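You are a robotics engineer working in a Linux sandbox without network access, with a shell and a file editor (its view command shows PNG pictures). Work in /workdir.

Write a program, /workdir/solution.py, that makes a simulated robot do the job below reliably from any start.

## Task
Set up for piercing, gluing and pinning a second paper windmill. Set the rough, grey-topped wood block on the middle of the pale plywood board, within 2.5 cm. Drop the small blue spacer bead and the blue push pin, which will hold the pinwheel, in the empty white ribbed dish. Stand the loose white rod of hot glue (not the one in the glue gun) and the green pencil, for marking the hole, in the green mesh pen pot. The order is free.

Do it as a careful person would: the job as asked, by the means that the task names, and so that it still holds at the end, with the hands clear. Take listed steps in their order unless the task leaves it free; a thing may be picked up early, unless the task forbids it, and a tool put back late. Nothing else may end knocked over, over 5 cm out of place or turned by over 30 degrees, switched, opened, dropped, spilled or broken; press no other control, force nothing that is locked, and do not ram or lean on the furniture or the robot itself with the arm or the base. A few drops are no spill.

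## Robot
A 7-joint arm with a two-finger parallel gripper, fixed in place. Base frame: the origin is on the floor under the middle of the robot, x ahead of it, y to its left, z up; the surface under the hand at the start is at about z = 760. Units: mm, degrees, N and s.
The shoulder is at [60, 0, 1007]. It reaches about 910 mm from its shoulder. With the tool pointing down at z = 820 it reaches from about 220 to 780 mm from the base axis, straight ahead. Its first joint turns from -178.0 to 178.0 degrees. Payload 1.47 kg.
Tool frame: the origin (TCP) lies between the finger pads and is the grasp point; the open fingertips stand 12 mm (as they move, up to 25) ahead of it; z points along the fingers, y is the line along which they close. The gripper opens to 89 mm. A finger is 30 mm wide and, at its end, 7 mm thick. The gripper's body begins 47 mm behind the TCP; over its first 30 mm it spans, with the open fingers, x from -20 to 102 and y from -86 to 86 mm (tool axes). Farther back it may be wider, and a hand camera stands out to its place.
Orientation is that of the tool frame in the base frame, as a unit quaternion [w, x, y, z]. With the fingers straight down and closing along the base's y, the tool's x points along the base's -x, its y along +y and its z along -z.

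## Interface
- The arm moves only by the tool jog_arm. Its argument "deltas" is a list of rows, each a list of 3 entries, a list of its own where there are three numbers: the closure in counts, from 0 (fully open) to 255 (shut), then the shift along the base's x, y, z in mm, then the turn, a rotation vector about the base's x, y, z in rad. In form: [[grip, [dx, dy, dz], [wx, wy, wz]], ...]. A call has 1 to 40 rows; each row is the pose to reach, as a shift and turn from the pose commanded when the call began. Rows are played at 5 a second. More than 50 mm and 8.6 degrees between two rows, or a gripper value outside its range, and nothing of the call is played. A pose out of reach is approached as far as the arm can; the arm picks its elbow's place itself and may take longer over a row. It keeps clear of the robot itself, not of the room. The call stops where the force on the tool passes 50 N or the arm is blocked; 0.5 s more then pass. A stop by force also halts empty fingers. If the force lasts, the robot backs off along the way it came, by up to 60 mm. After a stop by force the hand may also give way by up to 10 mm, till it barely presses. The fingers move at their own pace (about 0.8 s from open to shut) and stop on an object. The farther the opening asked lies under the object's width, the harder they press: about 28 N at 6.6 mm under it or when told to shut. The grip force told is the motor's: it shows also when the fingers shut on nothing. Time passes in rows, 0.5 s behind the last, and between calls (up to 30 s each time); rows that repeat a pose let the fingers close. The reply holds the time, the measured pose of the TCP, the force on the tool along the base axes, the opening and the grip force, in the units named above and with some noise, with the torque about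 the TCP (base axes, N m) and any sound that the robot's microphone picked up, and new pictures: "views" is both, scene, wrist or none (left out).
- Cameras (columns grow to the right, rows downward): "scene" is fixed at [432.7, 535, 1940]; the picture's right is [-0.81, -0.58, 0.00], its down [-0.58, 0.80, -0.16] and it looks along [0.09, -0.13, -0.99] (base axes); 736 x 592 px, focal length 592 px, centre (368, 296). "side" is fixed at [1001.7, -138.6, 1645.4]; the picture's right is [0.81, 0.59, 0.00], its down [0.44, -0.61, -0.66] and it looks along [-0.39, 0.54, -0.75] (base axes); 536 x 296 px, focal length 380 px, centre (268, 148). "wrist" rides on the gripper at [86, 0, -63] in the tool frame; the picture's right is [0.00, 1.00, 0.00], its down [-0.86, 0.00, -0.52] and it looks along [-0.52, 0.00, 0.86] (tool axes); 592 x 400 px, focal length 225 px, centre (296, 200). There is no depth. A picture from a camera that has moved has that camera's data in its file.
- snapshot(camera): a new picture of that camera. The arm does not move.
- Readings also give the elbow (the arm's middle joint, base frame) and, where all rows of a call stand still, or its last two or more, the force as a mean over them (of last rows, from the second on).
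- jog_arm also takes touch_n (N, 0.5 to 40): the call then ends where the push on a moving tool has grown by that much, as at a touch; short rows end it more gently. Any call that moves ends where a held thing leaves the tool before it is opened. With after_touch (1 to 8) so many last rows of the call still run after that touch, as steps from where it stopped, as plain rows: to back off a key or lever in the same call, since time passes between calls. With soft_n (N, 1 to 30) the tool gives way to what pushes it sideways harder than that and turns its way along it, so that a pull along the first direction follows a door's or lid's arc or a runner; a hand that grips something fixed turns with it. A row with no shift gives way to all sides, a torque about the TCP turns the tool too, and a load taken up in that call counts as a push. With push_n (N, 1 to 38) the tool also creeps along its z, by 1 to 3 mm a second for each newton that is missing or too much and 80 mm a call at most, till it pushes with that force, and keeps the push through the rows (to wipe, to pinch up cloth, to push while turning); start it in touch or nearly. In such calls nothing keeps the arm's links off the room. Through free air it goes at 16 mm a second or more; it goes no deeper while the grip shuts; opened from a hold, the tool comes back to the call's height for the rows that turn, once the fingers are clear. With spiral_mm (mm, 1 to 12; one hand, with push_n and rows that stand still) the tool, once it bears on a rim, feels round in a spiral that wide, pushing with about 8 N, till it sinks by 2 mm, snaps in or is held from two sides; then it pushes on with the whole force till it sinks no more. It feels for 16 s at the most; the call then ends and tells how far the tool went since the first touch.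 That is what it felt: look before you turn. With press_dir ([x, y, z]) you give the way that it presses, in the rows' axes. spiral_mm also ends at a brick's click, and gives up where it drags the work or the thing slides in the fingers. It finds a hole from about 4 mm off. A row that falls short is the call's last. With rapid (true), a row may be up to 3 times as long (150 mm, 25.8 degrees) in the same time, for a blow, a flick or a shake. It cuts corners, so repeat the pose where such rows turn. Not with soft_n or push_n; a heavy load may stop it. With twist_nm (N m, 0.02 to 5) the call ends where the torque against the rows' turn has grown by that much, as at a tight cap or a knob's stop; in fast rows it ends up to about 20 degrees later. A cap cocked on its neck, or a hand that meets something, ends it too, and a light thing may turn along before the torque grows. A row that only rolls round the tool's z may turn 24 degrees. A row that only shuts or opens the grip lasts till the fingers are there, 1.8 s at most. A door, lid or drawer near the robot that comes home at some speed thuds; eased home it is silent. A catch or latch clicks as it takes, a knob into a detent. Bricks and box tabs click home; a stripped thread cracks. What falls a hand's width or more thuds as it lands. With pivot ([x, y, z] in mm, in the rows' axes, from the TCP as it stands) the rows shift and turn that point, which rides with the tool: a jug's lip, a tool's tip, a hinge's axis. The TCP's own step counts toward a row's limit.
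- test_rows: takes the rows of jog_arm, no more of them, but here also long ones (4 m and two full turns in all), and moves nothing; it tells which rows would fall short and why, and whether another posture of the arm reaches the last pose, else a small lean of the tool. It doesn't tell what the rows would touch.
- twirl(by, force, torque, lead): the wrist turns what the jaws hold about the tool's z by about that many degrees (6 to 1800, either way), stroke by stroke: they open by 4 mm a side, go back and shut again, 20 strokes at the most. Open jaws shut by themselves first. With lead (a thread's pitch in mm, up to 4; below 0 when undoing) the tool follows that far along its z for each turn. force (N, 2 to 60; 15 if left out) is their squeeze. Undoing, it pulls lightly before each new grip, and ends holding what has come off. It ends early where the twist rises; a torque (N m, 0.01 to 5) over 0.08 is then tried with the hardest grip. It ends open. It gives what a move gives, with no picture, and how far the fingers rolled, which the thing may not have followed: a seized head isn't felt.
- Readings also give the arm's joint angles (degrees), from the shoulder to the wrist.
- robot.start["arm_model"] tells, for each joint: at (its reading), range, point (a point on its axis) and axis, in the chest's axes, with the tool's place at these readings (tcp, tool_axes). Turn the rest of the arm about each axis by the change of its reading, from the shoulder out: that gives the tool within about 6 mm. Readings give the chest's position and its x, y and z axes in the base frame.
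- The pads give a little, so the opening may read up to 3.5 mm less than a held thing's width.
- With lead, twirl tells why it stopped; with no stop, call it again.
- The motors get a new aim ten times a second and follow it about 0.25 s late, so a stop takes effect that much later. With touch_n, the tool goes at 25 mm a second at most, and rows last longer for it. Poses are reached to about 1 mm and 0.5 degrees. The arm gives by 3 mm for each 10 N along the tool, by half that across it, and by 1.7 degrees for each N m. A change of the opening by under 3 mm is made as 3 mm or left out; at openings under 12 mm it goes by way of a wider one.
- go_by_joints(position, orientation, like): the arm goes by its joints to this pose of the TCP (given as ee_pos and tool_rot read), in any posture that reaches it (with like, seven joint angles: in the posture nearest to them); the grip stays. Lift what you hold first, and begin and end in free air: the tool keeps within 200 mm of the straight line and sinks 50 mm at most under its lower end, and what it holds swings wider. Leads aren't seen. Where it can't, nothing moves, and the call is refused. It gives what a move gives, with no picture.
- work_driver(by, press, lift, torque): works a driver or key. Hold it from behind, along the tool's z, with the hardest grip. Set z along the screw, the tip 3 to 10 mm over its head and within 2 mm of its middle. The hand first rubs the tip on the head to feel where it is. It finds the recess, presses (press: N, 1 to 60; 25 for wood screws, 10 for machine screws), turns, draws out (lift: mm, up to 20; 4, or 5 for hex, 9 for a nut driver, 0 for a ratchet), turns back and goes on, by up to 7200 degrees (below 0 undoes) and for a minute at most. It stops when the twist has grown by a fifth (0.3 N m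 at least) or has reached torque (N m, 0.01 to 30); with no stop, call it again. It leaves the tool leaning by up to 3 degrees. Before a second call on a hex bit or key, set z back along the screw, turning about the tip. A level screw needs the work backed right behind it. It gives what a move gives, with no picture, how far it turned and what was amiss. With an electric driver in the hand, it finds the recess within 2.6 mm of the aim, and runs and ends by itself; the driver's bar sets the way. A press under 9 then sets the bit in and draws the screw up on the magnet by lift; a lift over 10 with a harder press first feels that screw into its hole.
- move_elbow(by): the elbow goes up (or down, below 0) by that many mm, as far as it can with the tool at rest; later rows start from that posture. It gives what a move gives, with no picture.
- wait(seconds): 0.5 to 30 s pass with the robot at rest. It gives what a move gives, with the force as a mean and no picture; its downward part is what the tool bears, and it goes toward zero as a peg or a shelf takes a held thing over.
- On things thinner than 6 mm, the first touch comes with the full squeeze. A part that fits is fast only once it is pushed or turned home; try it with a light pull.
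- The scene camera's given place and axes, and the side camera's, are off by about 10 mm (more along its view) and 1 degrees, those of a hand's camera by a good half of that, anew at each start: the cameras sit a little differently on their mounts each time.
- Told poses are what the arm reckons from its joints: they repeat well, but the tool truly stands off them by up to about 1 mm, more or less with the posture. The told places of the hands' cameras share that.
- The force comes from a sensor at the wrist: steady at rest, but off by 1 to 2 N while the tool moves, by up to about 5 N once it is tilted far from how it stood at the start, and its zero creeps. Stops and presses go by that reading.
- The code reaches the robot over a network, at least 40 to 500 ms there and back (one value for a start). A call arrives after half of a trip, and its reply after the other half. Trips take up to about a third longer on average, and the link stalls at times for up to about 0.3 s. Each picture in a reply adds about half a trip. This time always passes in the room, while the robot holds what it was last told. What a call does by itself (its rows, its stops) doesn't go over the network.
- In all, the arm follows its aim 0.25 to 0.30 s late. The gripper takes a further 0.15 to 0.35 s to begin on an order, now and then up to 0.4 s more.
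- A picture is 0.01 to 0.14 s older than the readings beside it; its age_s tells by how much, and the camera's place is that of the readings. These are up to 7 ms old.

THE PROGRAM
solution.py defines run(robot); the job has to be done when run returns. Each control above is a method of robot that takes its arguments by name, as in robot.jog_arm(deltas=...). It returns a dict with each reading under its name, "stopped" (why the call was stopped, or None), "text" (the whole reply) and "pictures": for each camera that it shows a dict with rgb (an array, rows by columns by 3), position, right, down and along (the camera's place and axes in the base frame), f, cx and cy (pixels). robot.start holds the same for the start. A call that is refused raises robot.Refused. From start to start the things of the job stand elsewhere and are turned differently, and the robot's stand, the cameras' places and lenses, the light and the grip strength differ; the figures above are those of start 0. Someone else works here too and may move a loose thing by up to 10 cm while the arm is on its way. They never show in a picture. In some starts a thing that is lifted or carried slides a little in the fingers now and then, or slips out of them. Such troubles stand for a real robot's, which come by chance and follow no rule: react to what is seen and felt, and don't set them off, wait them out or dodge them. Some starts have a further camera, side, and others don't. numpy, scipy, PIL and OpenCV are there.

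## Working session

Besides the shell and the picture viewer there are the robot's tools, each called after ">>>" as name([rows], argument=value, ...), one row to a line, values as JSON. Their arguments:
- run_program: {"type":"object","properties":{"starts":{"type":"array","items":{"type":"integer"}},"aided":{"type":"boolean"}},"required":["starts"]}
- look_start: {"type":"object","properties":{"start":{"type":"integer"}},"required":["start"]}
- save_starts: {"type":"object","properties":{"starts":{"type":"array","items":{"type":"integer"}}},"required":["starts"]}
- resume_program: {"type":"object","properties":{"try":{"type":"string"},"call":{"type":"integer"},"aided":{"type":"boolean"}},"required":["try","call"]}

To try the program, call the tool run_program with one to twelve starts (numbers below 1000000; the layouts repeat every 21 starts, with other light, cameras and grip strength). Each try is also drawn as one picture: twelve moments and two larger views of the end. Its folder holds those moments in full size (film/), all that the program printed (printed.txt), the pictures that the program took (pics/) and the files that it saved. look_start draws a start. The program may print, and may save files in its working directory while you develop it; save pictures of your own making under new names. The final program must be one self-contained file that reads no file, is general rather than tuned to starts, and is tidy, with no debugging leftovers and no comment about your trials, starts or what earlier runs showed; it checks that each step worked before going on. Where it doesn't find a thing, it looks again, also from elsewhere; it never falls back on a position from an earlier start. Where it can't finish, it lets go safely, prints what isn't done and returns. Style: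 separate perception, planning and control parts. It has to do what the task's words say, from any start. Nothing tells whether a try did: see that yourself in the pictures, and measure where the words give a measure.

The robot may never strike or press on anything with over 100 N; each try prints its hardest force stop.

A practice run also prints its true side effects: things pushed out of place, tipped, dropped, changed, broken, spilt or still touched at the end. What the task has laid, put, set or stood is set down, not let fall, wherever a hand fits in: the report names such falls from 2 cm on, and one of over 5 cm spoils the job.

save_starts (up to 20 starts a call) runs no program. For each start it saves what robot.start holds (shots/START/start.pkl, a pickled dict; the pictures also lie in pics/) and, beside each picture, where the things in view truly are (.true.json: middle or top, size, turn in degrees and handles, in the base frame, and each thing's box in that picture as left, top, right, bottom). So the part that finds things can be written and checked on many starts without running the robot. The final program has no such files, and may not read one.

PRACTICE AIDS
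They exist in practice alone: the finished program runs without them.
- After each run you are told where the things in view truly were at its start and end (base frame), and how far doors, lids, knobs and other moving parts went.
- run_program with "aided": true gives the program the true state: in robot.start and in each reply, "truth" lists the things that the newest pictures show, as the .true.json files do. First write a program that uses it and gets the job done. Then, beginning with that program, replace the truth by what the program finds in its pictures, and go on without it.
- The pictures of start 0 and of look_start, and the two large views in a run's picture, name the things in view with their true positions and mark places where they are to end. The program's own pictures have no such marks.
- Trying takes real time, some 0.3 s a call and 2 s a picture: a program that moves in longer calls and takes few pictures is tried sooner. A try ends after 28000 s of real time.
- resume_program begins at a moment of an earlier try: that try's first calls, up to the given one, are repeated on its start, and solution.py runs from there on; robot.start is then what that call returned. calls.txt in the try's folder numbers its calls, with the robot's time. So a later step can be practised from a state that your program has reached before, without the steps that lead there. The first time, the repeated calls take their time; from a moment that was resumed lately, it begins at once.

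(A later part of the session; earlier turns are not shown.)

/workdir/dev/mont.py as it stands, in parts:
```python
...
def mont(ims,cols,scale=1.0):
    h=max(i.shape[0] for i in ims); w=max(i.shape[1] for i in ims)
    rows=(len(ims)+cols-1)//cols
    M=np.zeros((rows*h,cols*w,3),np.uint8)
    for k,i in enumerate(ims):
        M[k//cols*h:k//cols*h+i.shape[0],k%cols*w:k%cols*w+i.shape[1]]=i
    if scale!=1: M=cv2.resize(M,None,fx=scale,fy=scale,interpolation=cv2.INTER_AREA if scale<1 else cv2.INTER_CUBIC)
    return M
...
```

>>> run_program(starts=[200,201,202,203,204,205,206,207,208,209,210,211])

```text
start 200: the program ran to its end; ended at 307 s after 159 calls; force stops 0; side effects: none; picture: runs/030_start200/film.png
truly, at the start (base frame, mm): rough wood block middle [118.0, 671.0, 782.0], turned -45.0 degrees; plywood base board middle [377.0, 612.0, 764.0], turned -101.0 degrees; paint dish middle [592.0, 277.0, 783.0], turned -38.0 degrees; hot glue refill middle [488.0, 531.0, 763.0], turned -45.0 degrees; pen pot middle [658.0, 113.0, 809.0], turned 17.0 degrees; wooden windmill stand middle [983.0, 743.0, 782.0], turned -45.0 degrees; pencil middle [623.0, 586.0, 764.0], turned -131.0 degrees
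truly, at the end (base frame, mm): rough wood block middle [376.0, 613.0, 791.0], turned -101.0 degrees; plywood base board middle [377.0, 612.0, 764.0], turned -101.0 degrees; spacer bead middle [599.0, 283.0, 771.0], turned -44.0 degrees; paint dish middle [592.0, 277.0, 783.0], turned -38.0 degrees; push pin middle [590.0, 277.0, 773.0], turned -52.0 degrees; hot glue refill middle [662.0, 101.0, 811.0], turned 3.0 degrees; pen pot middle [658.0, 113.0, 809.0], turned 17.0 degrees; wooden windmill stand middle [983.0, 743.0, 782.0], turned -45.0 degrees; pencil middle [673.0, 105.0, 836.0], turned -43.0 degrees; bradawl middle [862.0, 301.0, 769.0], turned 133.0 degrees; bamboo stick middle [781.0, 449.0, 762.0], turned 48.0 degrees; bamboo stick middle [812.0, 433.0, 762.0], turned 42.0 degrees; hot glue gun middle [1004.0, 220.0, 810.0], turned -173.0 degrees
truly, parts that move: chequered pinwheel hub turns from 0 (shut) to 360 (open) degrees: 0 at the start, 0 to 0 on the way, 0 at the end; glue gun switch slides from 0 (shut) to 8 (open) mm: 0 at the start, 0 to 0 on the way, 0 at the end
Done: block on the board, bead and pin in the dish, rod and pencil in the pot.

start 201: the program ran to its end; ended at 249 s after 163 calls; force stops 0; side effects: none; picture: runs/030_start201/film.png
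truly, at the start (base frame, mm): rough wood block middle [288.0, 548.0, 782.0], turned -45.0 degrees; plywood base board middle [212.0, 414.0, 764.0], turned -67.0 degrees; spacer bead middle [344.0, 313.0, 763.0], turned -106.0 degrees; paint dish middle [561.0, 428.0, 783.0], turned 27.0 degrees; hot glue refill middle [417.0, 460.0, 763.0], turned -45.0 degrees; pen pot middle [644.0, 35.0, 809.0], turned 54.0 degrees; wooden windmill stand middle [905.0, 700.0, 782.0], turned 45.0 degrees; pencil middle [550.0, 242.0, 764.0], turned -54.0 degrees
truly, at the end (base frame, mm): rough wood block middle [214.0, 412.0, 791.0], turned -67.0 degrees; plywood base board middle [212.0, 415.0, 764.0], turned -67.0 degrees; spacer bead middle [567.0, 435.0, 771.0], turned -91.0 degrees; paint dish middle [561.0, 428.0, 783.0], turned 27.0 degrees; push pin middle [559.0, 433.0, 774.0], turned 151.0 degrees; hot glue refill middle [639.0, 47.0, 811.0], turned -157.0 degrees; pen pot middle [644.0, 35.0, 809.0], turned 54.0 degrees; wooden windmill stand middle [905.0, 700.0, 782.0], turned 45.0 degrees; pencil middle [657.0, 47.0, 836.0], turned 63.0 degrees; bradawl middle [791.0, 230.0, 769.0], turned 133.0 degrees; hot glue gun middle [933.0, 150.0, 810.0], turned -173.0 degrees; glue gun trigger middle [940.0, 150.0, 799.0], slid to -0.0 (shut 0.0, open 12.0); bamboo stick middle [741.0, 362.0, 762.0], turned 42.0 degrees; bamboo stick middle [710.0, 379.0, 762.0], turned 48.0 degrees
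truly, parts that move: chequered pinwheel hub turns from 0 (shut) to 360 (open) degrees: 0 at the start, 0 to 0 on the way, 0 at the end; glue gun trigger slides from 0 (shut) to 12 (open) mm: -0 at the start, -0 to -0 on the way, -0 at the end; glue gun switch slides from 0 (shut) to 8 (open) mm: 0 at the start, 0 to 0 on the way, 0 at the end
Done: block on the board, bead and pin in the dish, rod and pencil in the pot.

start 202: the program ran to its end; ended at 256 s after 157 calls; force stops 0; side effects: none; picture: runs/030_start202/film.png
truly, at the start (base frame, mm): rough wood block middle [287.0, 435.0, 782.0], turned -45.0 degrees; plywood base board middle [365.0, 610.0, 764.0], turned -126.0 degrees; spacer bead middle [360.0, 229.0, 763.0], turned -5.0 degrees; paint dish middle [436.0, 195.0, 783.0], turned 41.0 degrees; hot glue refill middle [417.0, 460.0, 763.0], turned -45.0 degrees; pen pot middle [548.0, 82.0, 809.0], turned -53.0 degrees; wooden windmill stand middle [943.0, 723.0, 782.0], turned -144.0 degrees; pencil middle [602.0, 132.0, 764.0], turned 130.0 degrees
truly, at the end (base frame, mm): rough wood block middle [365.0, 611.0, 791.0], turned -126.0 degrees; plywood base board middle [365.0, 610.0, 764.0], turned -126.0 degrees; spacer bead middle [429.0, 198.0, 771.0], turned -22.0 degrees; paint dish middle [436.0, 195.0, 783.0], turned 41.0 degrees; push pin middle [452.0, 201.0, 773.0], turned -70.0 degrees; hot glue refill middle [536.0, 80.0, 811.0], turned -102.0 degrees; pen pot middle [548.0, 82.0, 809.0], turned -53.0 degrees; wooden windmill stand middle [943.0, 723.0, 782.0], turned -144.0 degrees; pencil middle [535.0, 91.0, 836.0], turned 142.0 degrees; bradawl middle [791.0, 230.0, 769.0], turned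 133.0 degrees; bamboo stick middle [710.0, 379.0, 762.0], turned 48.0 degrees; bamboo stick middle [741.0, 362.0, 762.0], turned 42.0 degrees
truly, parts that move: chequered pinwheel hub turns from 0 (shut) to 360 (open) degrees: 0 at the start, 0 to 0 on the way, 0 at the end; glue gun trigger slides from 0 (shut) to 12 (open) mm: -0 at the start, -0 to -0 on the way, -0 at the end
Done: block on the board, bead and pin in the dish, rod and pencil in the pot.

start 203: the program ran to its end; ended at 255 s after 164 calls; force stops 0; side effects: none; picture: runs/030_start203/film.png
truly, at the start (base frame, mm): rough wood block middle [154.0, 614.0, 782.0], turned -45.0 degrees; plywood base board middle [219.0, 386.0, 764.0], turned 138.0 degrees; spacer bead middle [310.0, 446.0, 763.0], turned -47.0 degrees; paint dish middle [501.0, 243.0, 783.0], turned 120.0 degrees; hot glue refill middle [417.0, 460.0, 763.0], turned -45.0 degrees; pen pot middle [586.0, 80.0, 809.0], turned -51.0 degrees; wooden windmill stand middle [912.0, 672.0, 782.0], turned -45.0 degrees; pencil middle [532.0, 393.0, 764.0], turned -31.0 degrees
truly, at the end (base frame, mm): rough wood block middle [214.0, 382.0, 791.0], turned -42.0 degrees; plywood base board middle [219.0, 386.0, 764.0], turned 138.0 degrees; spacer bead middle [506.0, 252.0, 771.0], turned -56.0 degrees; paint dish middle [501.0, 243.0, 783.0], turned 120.0 degrees; push pin middle [500.0, 246.0, 774.0], turned -140.0 degrees; hot glue refill middle [579.0, 91.0, 811.0], turned -139.0 degrees; pen pot middle [586.0, 80.0, 809.0], turned -51.0 degrees; wooden windmill stand middle [912.0, 672.0, 782.0], turned -45.0 degrees; pencil middle [571.0, 75.0, 835.0], turned -4.0 degrees; bradawl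 middle [791.0, 230.0, 769.0], turned 133.0 degrees; bamboo stick middle [710.0, 379.0, 762.0], turned 48.0 degrees; bamboo stick middle [741.0, 362.0, 762.0], turned 42.0 degrees; hot glue gun middle [933.0, 150.0, 810.0], turned -173.0 degrees
truly, parts that move: chequered pinwheel hub turns from 0 (shut) to 360 (open) degrees: 0 at the start, 0 to 0 on the way, 0 at the end
Done: block on the board, bead and pin in the dish, rod and pencil in the pot.

start 204: the program ran to its end; ended at 281 s after 167 calls; force stops 0; side effects: none; picture: runs/030_start204/film.png
truly, at the start (base frame, mm): rough wood block middle [53.0, 573.0, 782.0], turned -45.0 degrees; plywood base board middle [286.0, 341.0, 764.0], turned 102.0 degrees; spacer bead middle [388.0, 267.0, 763.0], turned -37.0 degrees; paint dish middle [614.0, 351.0, 783.0], turned 117.0 degrees; push pin middle [430.0, 261.0, 764.0], turned -45.0 degrees; hot glue refill middle [452.0, 424.0, 763.0], turned -45.0 degrees; pen pot middle [645.0, 61.0, 809.0], turned 85.0 degrees; wooden windmill stand middle [947.0, 637.0, 782.0], turned -45.0 degrees; pencil middle [509.0, 297.0, 764.0], turned 114.0 degrees
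truly, at the end (base frame, mm): rough wood block middle [281.0, 341.0, 791.0], turned -78.0 degrees; plywood base board middle [286.0, 341.0, 764.0], turned 102.0 degrees; spacer bead middle [623.0, 353.0, 771.0], turned -24.0 degrees; paint dish middle [614.0, 351.0, 783.0], turned 117.0 degrees; push pin middle [608.0, 353.0, 773.0], turned -55.0 degrees; hot glue refill middle [640.0, 72.0, 811.0], turned -159.0 degrees; pen pot middle [645.0, 61.0, 809.0], turned 85.0 degrees; wooden windmill stand middle [947.0, 637.0, 782.0], turned -45.0 degrees; pencil middle [655.0, 74.0, 836.0], turned 67.0 degrees; bradawl middle [827.0, 195.0, 769.0], turned 133.0 degrees; bamboo stick middle [746.0, 343.0, 762.0], turned 48.0 degrees; bamboo stick middle [776.0, 327.0, 762.0], turned 42.0 degrees; hot glue gun middle [968.0, 114.0, 810.0], turned -173.0 degrees; glue gun trigger middle [975.0, 115.0, 799.0], slid to -0.0 (shut 0.0, open 12.0)
truly, parts that move: glue gun trigger slides from 0 (shut) to 12 (open) mm: -0 at the start, -0 to -0 on the way, -0 at the end; chequered pinwheel hub turns from 0 (shut) to 360 (open) degrees: 0 at the start, 0 to 0 on the way, 0 at the end; glue gun switch slides from 0 (shut) to 8 (open) mm: 0 at the start, 0 to 0 on the way, 0 at the end
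Done: block on the board, bead and pin in the dish, rod and pencil in the pot.

start 205: the program ran to its end; ended at 259 s after 165 calls; force stops 0; side effects: none; picture: runs/030_start205/film.png
truly, at the start (base frame, mm): rough wood block middle [52.0, 649.0, 782.0], turned -45.0 degrees; plywood base board middle [291.0, 615.0, 764.0], turned -179.0 degrees; paint dish middle [693.0, 180.0, 783.0], turned -68.0 degrees; hot glue refill middle [452.0, 495.0, 763.0], turned -45.0 degrees; pen pot middle [761.0, 47.0, 809.0], turned -127.0 degrees; wooden windmill stand middle [937.0, 717.0, 782.0], turned -60.0 degrees; pencil middle [363.0, 349.0, 764.0], turned -114.0 degrees
truly, at the end (base frame, mm): rough wood block middle [293.0, 618.0, 791.0], turned 0.0 degrees; plywood base board middle [291.0, 615.0, 764.0], turned -179.0 degrees; spacer bead middle [697.0, 188.0, 771.0], turned 55.0 degrees; paint dish middle [693.0, 180.0, 783.0], turned -68.0 degrees; push pin middle [696.0, 177.0, 773.0], turned -51.0 degrees; hot glue refill middle [762.0, 59.0, 811.0], turned 159.0 degrees; pen pot middle [761.0, 47.0, 809.0], turned -127.0 degrees; wooden windmill stand middle [937.0, 717.0, 782.0], turned -60.0 degrees; pencil middle [774.0, 38.0, 836.0], turned -18.0 degrees; hot glue gun middle [968.0, 185.0, 810.0], turned -173.0 degrees; bradawl middle [827.0, 266.0, 769.0], turned 133.0 degrees; glue gun trigger middle [975.0, 186.0, 799.0], slid to -0.0 (shut 0.0, open 12.0); bamboo stick middle [776.0, 398.0, 762.0], turned 42.0 degrees; bamboo stick middle [746.0, 414.0, 762.0], turned 48.0 degrees
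truly, parts that move: chequered pinwheel hub turns from 0 (shut) to 360 (open) degrees: 0 at the start, 0 to 0 on the way, 0 at the end; glue gun switch slides from 0 (shut) to 8 (open) mm: 0 at the start, 0 to 0 on the way, 0 at the end; glue gun trigger slides from 0 (shut) to 12 (open) mm: -0 at the start, -0 to -0 on the way, -0 at the end
Done: block on the board, bead and pin in the dish, rod and pencil in the pot.

start 206: the program ran to its end; ended at 293 s after 184 calls; force stops 0; side effects: none; picture: runs/030_start206/film.png
truly, at the start (base frame, mm): rough wood block middle [375.0, 547.0, 782.0], turned -45.0 degrees; plywood base board middle [226.0, 661.0, 764.0], turned 175.0 degrees; spacer bead middle [174.0, 487.0, 763.0], turned 97.0 degrees; paint dish middle [607.0, 111.0, 783.0], turned -61.0 degrees; push pin middle [430.0, 331.0, 764.0], turned -45.0 degrees; hot glue refill middle [452.0, 495.0, 763.0], turned -45.0 degrees; pen pot middle [721.0, 41.0, 809.0], turned -68.0 degrees; wooden windmill stand middle [947.0, 707.0, 782.0], turned -45.0 degrees; pencil middle [588.0, 393.0, 764.0], turned 94.0 degrees
truly, at the end (base frame, mm): rough wood block middle [223.0, 664.0, 791.0], turned -5.0 degrees; plywood base board middle [226.0, 661.0, 764.0], turned 175.0 degrees; spacer bead middle [609.0, 120.0, 771.0], turned 107.0 degrees; paint dish middle [607.0, 111.0, 783.0], turned -61.0 degrees; push pin middle [620.0, 108.0, 772.0], turned 152.0 degrees; hot glue refill middle [724.0, 30.0, 811.0], turned 0.0 degrees; pen pot middle [720.0, 41.0, 809.0], turned -68.0 degrees; wooden windmill stand middle [947.0, 707.0, 782.0], turned -45.0 degrees; pencil middle [728.0, 56.0, 835.0], turned -144.0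 degrees; bradawl middle [827.0, 266.0, 769.0], turned 133.0 degrees; hot glue gun middle [968.0, 185.0, 810.0], turned -173.0 degrees; glue gun trigger middle [975.0, 186.0, 799.0], slid to -0.0 (shut 0.0, open 12.0); bamboo stick middle [776.0, 398.0, 762.0], turned 42.0 degrees; bamboo stick middle [746.0, 414.0, 762.0], turned 48.0 degrees
truly, parts that move: chequered pinwheel hub turns from 0 (shut) to 360 (open) degrees: 0 at the start, 0 to 0 on the way, 0 at the end; glue gun trigger slides from 0 (shut) to 12 (open) mm: -0 at the start, -0 to -0 on the way, -0 at the end
block: the block is not where it was
Done: block on the board, bead and pin in the dish, rod and pencil in the pot.

start 207: the program ran to its end; ended at 241 s after 159 calls; force stops 0; side effects: none; picture: runs/030_start207/film.png
truly, at the start (base frame, mm): rough wood block middle [150.0, 735.0, 782.0], turned -45.0 degrees; plywood base board middle [258.0, 503.0, 764.0], turned 64.0 degrees; spacer bead middle [422.0, 219.0, 763.0], turned -60.0 degrees; paint dish middle [516.0, 194.0, 783.0], turned -60.0 degrees; hot glue refill middle [417.0, 530.0, 763.0], turned -45.0 degrees; pen pot middle [704.0, 137.0, 809.0], turned 177.0 degrees; wooden windmill stand middle [912.0, 743.0, 782.0], turned -45.0 degrees; pencil middle [520.0, 540.0, 764.0], turned -162.0 degrees
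truly, at the end (base frame, mm): rough wood block middle [261.0, 497.0, 791.0], turned -116.0 degrees; plywood base board middle [258.0, 503.0, 764.0], turned 64.0 degrees; spacer bead middle [525.0, 196.0, 771.0], turned -49.0 degrees; paint dish middle [516.0, 194.0, 783.0], turned -60.0 degrees; push pin middle [513.0, 195.0, 773.0], turned -81.0 degrees; hot glue refill middle [704.0, 148.0, 811.0], turned -180.0 degrees; pen pot middle [703.0, 137.0, 809.0], turned 177.0 degrees; wooden windmill stand middle [912.0, 743.0, 782.0], turned -45.0 degrees; pencil middle [718.0, 130.0, 836.0], turned -19.0 degrees; bradawl middle [791.0, 301.0, 769.0], turned 133.0 degrees; hot glue gun middle [933.0, 220.0, 810.0], turned -173.0 degrees; glue gun trigger middle [939.0, 221.0, 799.0], slid to -0.0 (shut 0.0, open 12.0); bamboo stick middle [741.0, 433.0, 762.0], turned 42.0 degrees; bamboo stick middle [710.0, 449.0, 762.0], turned 48.0 degrees
truly, parts that move: glue gun trigger slides from 0 (shut) to 12 (open) mm: -0 at the start, -0 to -0 on the way, -0 at the end; chequered pinwheel hub turns from 0 (shut) to 360 (open) degrees: 0 at the start, 0 to 0 on the way, 0 at the end; glue gun switch slides from 0 (shut) to 8 (open) mm: 0 at the start, 0 to 0 on the way, 0 at the end
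Done: block on the board, bead and pin in the dish, rod and pencil in the pot.

start 208: the program ran to its end; ended at 237 s after 162 calls; force stops 0; side effects: none; picture: runs/030_start208/film.png
truly, at the start (base frame, mm): rough wood block middle [254.0, 491.0, 782.0], turned -45.0 degrees; plywood base board middle [578.0, 408.0, 764.0], turned 138.0 degrees; spacer bead middle [445.0, 581.0, 763.0], turned -92.0 degrees; paint dish middle [498.0, 263.0, 783.0], turned 168.0 degrees; hot glue refill middle [488.0, 531.0, 763.0], turned -45.0 degrees; pen pot middle [790.0, 58.0, 809.0], turned -145.0 degrees; wooden windmill stand middle [983.0, 743.0, 782.0], turned -45.0 degrees; pencil middle [720.0, 298.0, 764.0], turned -144.0 degrees
truly, at the end (base frame, mm): rough wood block middle [580.0, 408.0, 791.0], turned -42.0 degrees; plywood base board middle [578.0, 408.0, 764.0], turned 138.0 degrees; paint dish middle [498.0, 263.0, 783.0], turned 168.0 degrees; hot glue refill middle [794.0, 68.0, 810.0], turned 145.0 degrees; pen pot middle [790.0, 58.0, 809.0], turned -145.0 degrees; wooden windmill stand middle [983.0, 743.0, 782.0], turned -45.0 degrees; pencil middle [805.0, 50.0, 836.0], turned -12.0 degrees; hot glue gun middle [1004.0, 220.0, 810.0], turned -173.0 degrees; glue gun trigger middle [1010.0, 221.0, 799.0], slid to -0.0 (shut 0.0, open 12.0); bradawl middle [862.0, 301.0, 769.0], turned 133.0 degrees; bamboo stick middle [812.0, 433.0, 762.0], turned 42.0 degrees
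truly, parts that move: glue gun trigger slides from 0 (shut) to 12 (open) mm: -0 at the start, -0 to -0 on the way, -0 at the end; glue gun switch slides from 0 (shut) to 8 (open) mm: 0 at the start, 0 to 0 on the way, 0 at the end
Done: block on the board, bead and pin in the dish, rod and pencil in the pot.

start 209: the program ran to its end; ended at 311 s after 167 calls; force stops 0; side effects: none; picture: runs/030_start209/film.png
truly, at the start (base frame, mm): rough wood block middle [182.0, 406.0, 782.0], turned -45.0 degrees; plywood base board middle [296.0, 479.0, 764.0], turned 46.0 degrees; spacer bead middle [500.0, 138.0, 763.0], turned 80.0 degrees; paint dish middle [463.0, 247.0, 783.0], turned 137.0 degrees; hot glue refill middle [417.0, 460.0, 763.0], turned -45.0 degrees; pen pot middle [698.0, 152.0, 809.0], turned 113.0 degrees; wooden windmill stand middle [912.0, 672.0, 782.0], turned -45.0 degrees; pencil middle [556.0, 296.0, 764.0], turned 142.0 degrees
truly, at the end (base frame, mm): rough wood block middle [296.0, 474.0, 791.0], turned -134.0 degrees; plywood base board middle [296.0, 479.0, 764.0], turned 46.0 degrees; spacer bead middle [471.0, 250.0, 771.0], turned 91.0 degrees; paint dish middle [463.0, 247.0, 783.0], turned 137.0 degrees; push pin middle [466.0, 222.0, 773.0], turned -9.0 degrees; hot glue refill middle [694.0, 163.0, 811.0], turned -177.0 degrees; pen pot middle [698.0, 152.0, 809.0], turned 113.0 degrees; wooden windmill stand middle [912.0, 672.0, 782.0], turned -45.0 degrees; pencil middle [714.0, 150.0, 836.0], turned 2.0 degrees; bradawl middle [791.0, 230.0, 769.0], turned 133.0 degrees; glue gun switch middle [958.0, 153.0, 862.0], slid to 0.0 (shut 0.0, open 8.0); bamboo stick middle [741.0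, 362.0, 762.0], turned 42.0 degrees; bamboo stick middle [710.0, 379.0, 762.0], turned 48.0 degrees; hot glue gun middle [933.0, 150.0, 810.0], turned -173.0 degrees; glue gun trigger middle [940.0, 150.0, 799.0], slid to -0.0 (shut 0.0, open 12.0)
truly, parts that move: glue gun trigger slides from 0 (shut) to 12 (open) mm: -0 at the start, -0 to -0 on the way, -0 at the end; chequered pinwheel hub turns from 0 (shut) to 360 (open) degrees: 0 at the start, 0 to 0 on the way, 0 at the end; glue gun switch slides from 0 (shut) to 8 (open) mm: 0 at the start, 0 to 0 on the way, 0 at the end
Done: block on the board, bead and pin in the dish, rod and pencil in the pot.

start 210: the program ran to its end; ended at 237 s after 158 calls; force stops 0; side effects: none; picture: runs/030_start210/film.png
truly, at the start (base frame, mm): rough wood block middle [252.0, 466.0, 782.0], turned -45.0 degrees; plywood base board middle [417.0, 625.0, 764.0], turned -87.0 degrees; spacer bead middle [344.0, 492.0, 763.0], turned -55.0 degrees; paint dish middle [565.0, 472.0, 783.0], turned -87.0 degrees; hot glue refill middle [453.0, 495.0, 763.0], turned -45.0 degrees; pen pot middle [612.0, 130.0, 809.0], turned -156.0 degrees; wooden windmill stand middle [948.0, 707.0, 782.0], turned -45.0 degrees; pencil middle [670.0, 200.0, 764.0], turned 141.0 degrees
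truly, at the end (base frame, mm): rough wood block middle [417.0, 631.0, 791.0], turned -87.0 degrees; plywood base board middle [417.0, 625.0, 764.0], turned -87.0 degrees; paint dish middle [565.0, 472.0, 783.0], turned -87.0 degrees; push pin middle [566.0, 490.0, 772.0], turned 157.0 degrees; hot glue refill middle [612.0, 118.0, 810.0], turned -19.0 degrees; pen pot middle [613.0, 130.0, 809.0], turned -156.0 degrees; wooden windmill stand middle [948.0, 707.0, 782.0], turned -45.0 degrees; pencil middle [601.0, 142.0, 836.0], turned 154.0 degrees; bradawl middle [827.0, 265.0, 769.0], turned 133.0 degrees; bamboo stick middle [746.0, 414.0, 762.0], turned 48.0 degrees; bamboo stick middle [776.0, 397.0, 762.0], turned 42.0 degrees; hot glue gun middle [968.0, 185.0, 810.0], turned -173.0 degrees
truly, parts that move: chequered pinwheel hub turns from 0 (shut) to 360 (open) degrees: 0 at the start, 0 to 0 on the way, 0 at the end; glue gun trigger slides from 0 (shut) to 12 (open) mm: -0 at the start, -0 to -0 on the way, -0 at the end
Done: block on the board, bead and pin in the dish, rod and pencil in the pot.

start 211: the program ran to its end; ended at 268 s after 162 calls; force stops 0; side effects: none; picture: runs/030_start211/film.png
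truly, at the start (base frame, mm): rough wood block middle [178.0, 664.0, 782.0], turned -45.0 degrees; plywood base board middle [404.0, 609.0, 764.0], turned -27.0 degrees; spacer bead middle [374.0, 489.0, 763.0], turned -57.0 degrees; paint dish middle [585.0, 429.0, 783.0], turned 178.0 degrees; hot glue refill middle [452.0, 495.0, 763.0], turned -45.0 degrees; pen pot middle [735.0, 99.0, 809.0], turned -69.0 degrees; wooden windmill stand middle [947.0, 707.0, 782.0], turned -45.0 degrees; pencil middle [644.0, 195.0, 764.0], turned 57.0 degrees
truly, at the end (base frame, mm): rough wood block middle [409.0, 609.0, 791.0], turned -27.0 degrees; plywood base board middle [404.0, 609.0, 764.0], turned -27.0 degrees; spacer bead middle [590.0, 435.0, 771.0], turned -66.0 degrees; paint dish middle [585.0, 429.0, 783.0], turned 178.0 degrees; hot glue refill middle [736.0, 110.0, 810.0], turned 162.0 degrees; pen pot middle [735.0, 99.0, 809.0], turned -69.0 degrees; wooden windmill stand middle [947.0, 707.0, 782.0], turned -45.0 degrees; pencil middle [737.0, 82.0, 835.0], turned 122.0 degrees; bradawl middle [827.0, 266.0, 769.0], turned 133.0 degrees; hot glue gun middle [968.0, 185.0, 810.0], turned -173.0 degrees; bamboo stick middle [776.0, 398.0, 762.0], turned 42.0 degrees; bamboo stick middle [746.0, 414.0, 762.0], turned 48.0 degrees
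truly, parts that move: chequered pinwheel hub turns from 0 (shut) to 360 (open) degrees: 0 at the start, 0 to 0 on the way, 0 at the end; glue gun switch slides from 0 (shut) to 8 (open) mm: 0 at the start, 0 to 0 on the way, 0 at the end; glue gun trigger slides from 0 (shut) to 12 (open) mm: -0 at the start, -0 to -0 on the way, -0 at the end
Done: block on the board, bead and pin in the dish, rod and pencil in the pot.
```

```bash
cd /workdir && ls runs/030_start208 runs/030_start208/pics | tail -14; cat > dev/endpics.py <<'P'
import sys,glob,cv2,numpy as np
sys.path.insert(0,'dev'); from mont import mont
ims=[]
for d in sorted(glob.glob(f'runs/{sys.argv[1]}_start*')):
    P=sorted(glob.glob(d+'/pics/*wrist.png')+glob.glob(d+'/pics/*wrist.jpg'))[-3:]
    for j,p in enumerate(P):
        i=cv2.imread(p); h=(70,90,100)[j]; i=cv2.resize(i[200-h:200+h,296-h:296+h],(176,176),interpolation=cv2.INTER_CUBIC)
        if j==0: cv2.putText(i,d.split('start')[1],(2,16),0,0.6,(0,255,255),2)
        ims.append(i)
cv2.imwrite('view/a.png',mont(ims,9,1.0))
P
python3 dev/endpics.py 030
```

```text
153_wrist.json
153_wrist.png
156_wrist.json
156_wrist.png
170_wrist.json
170_wrist.png
185_wrist.json
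185_wrist.png
188_wrist.json
188_wrist.png
190_wrist.json
190_wrist.png
193_wrist.json
193_wrist.png
```

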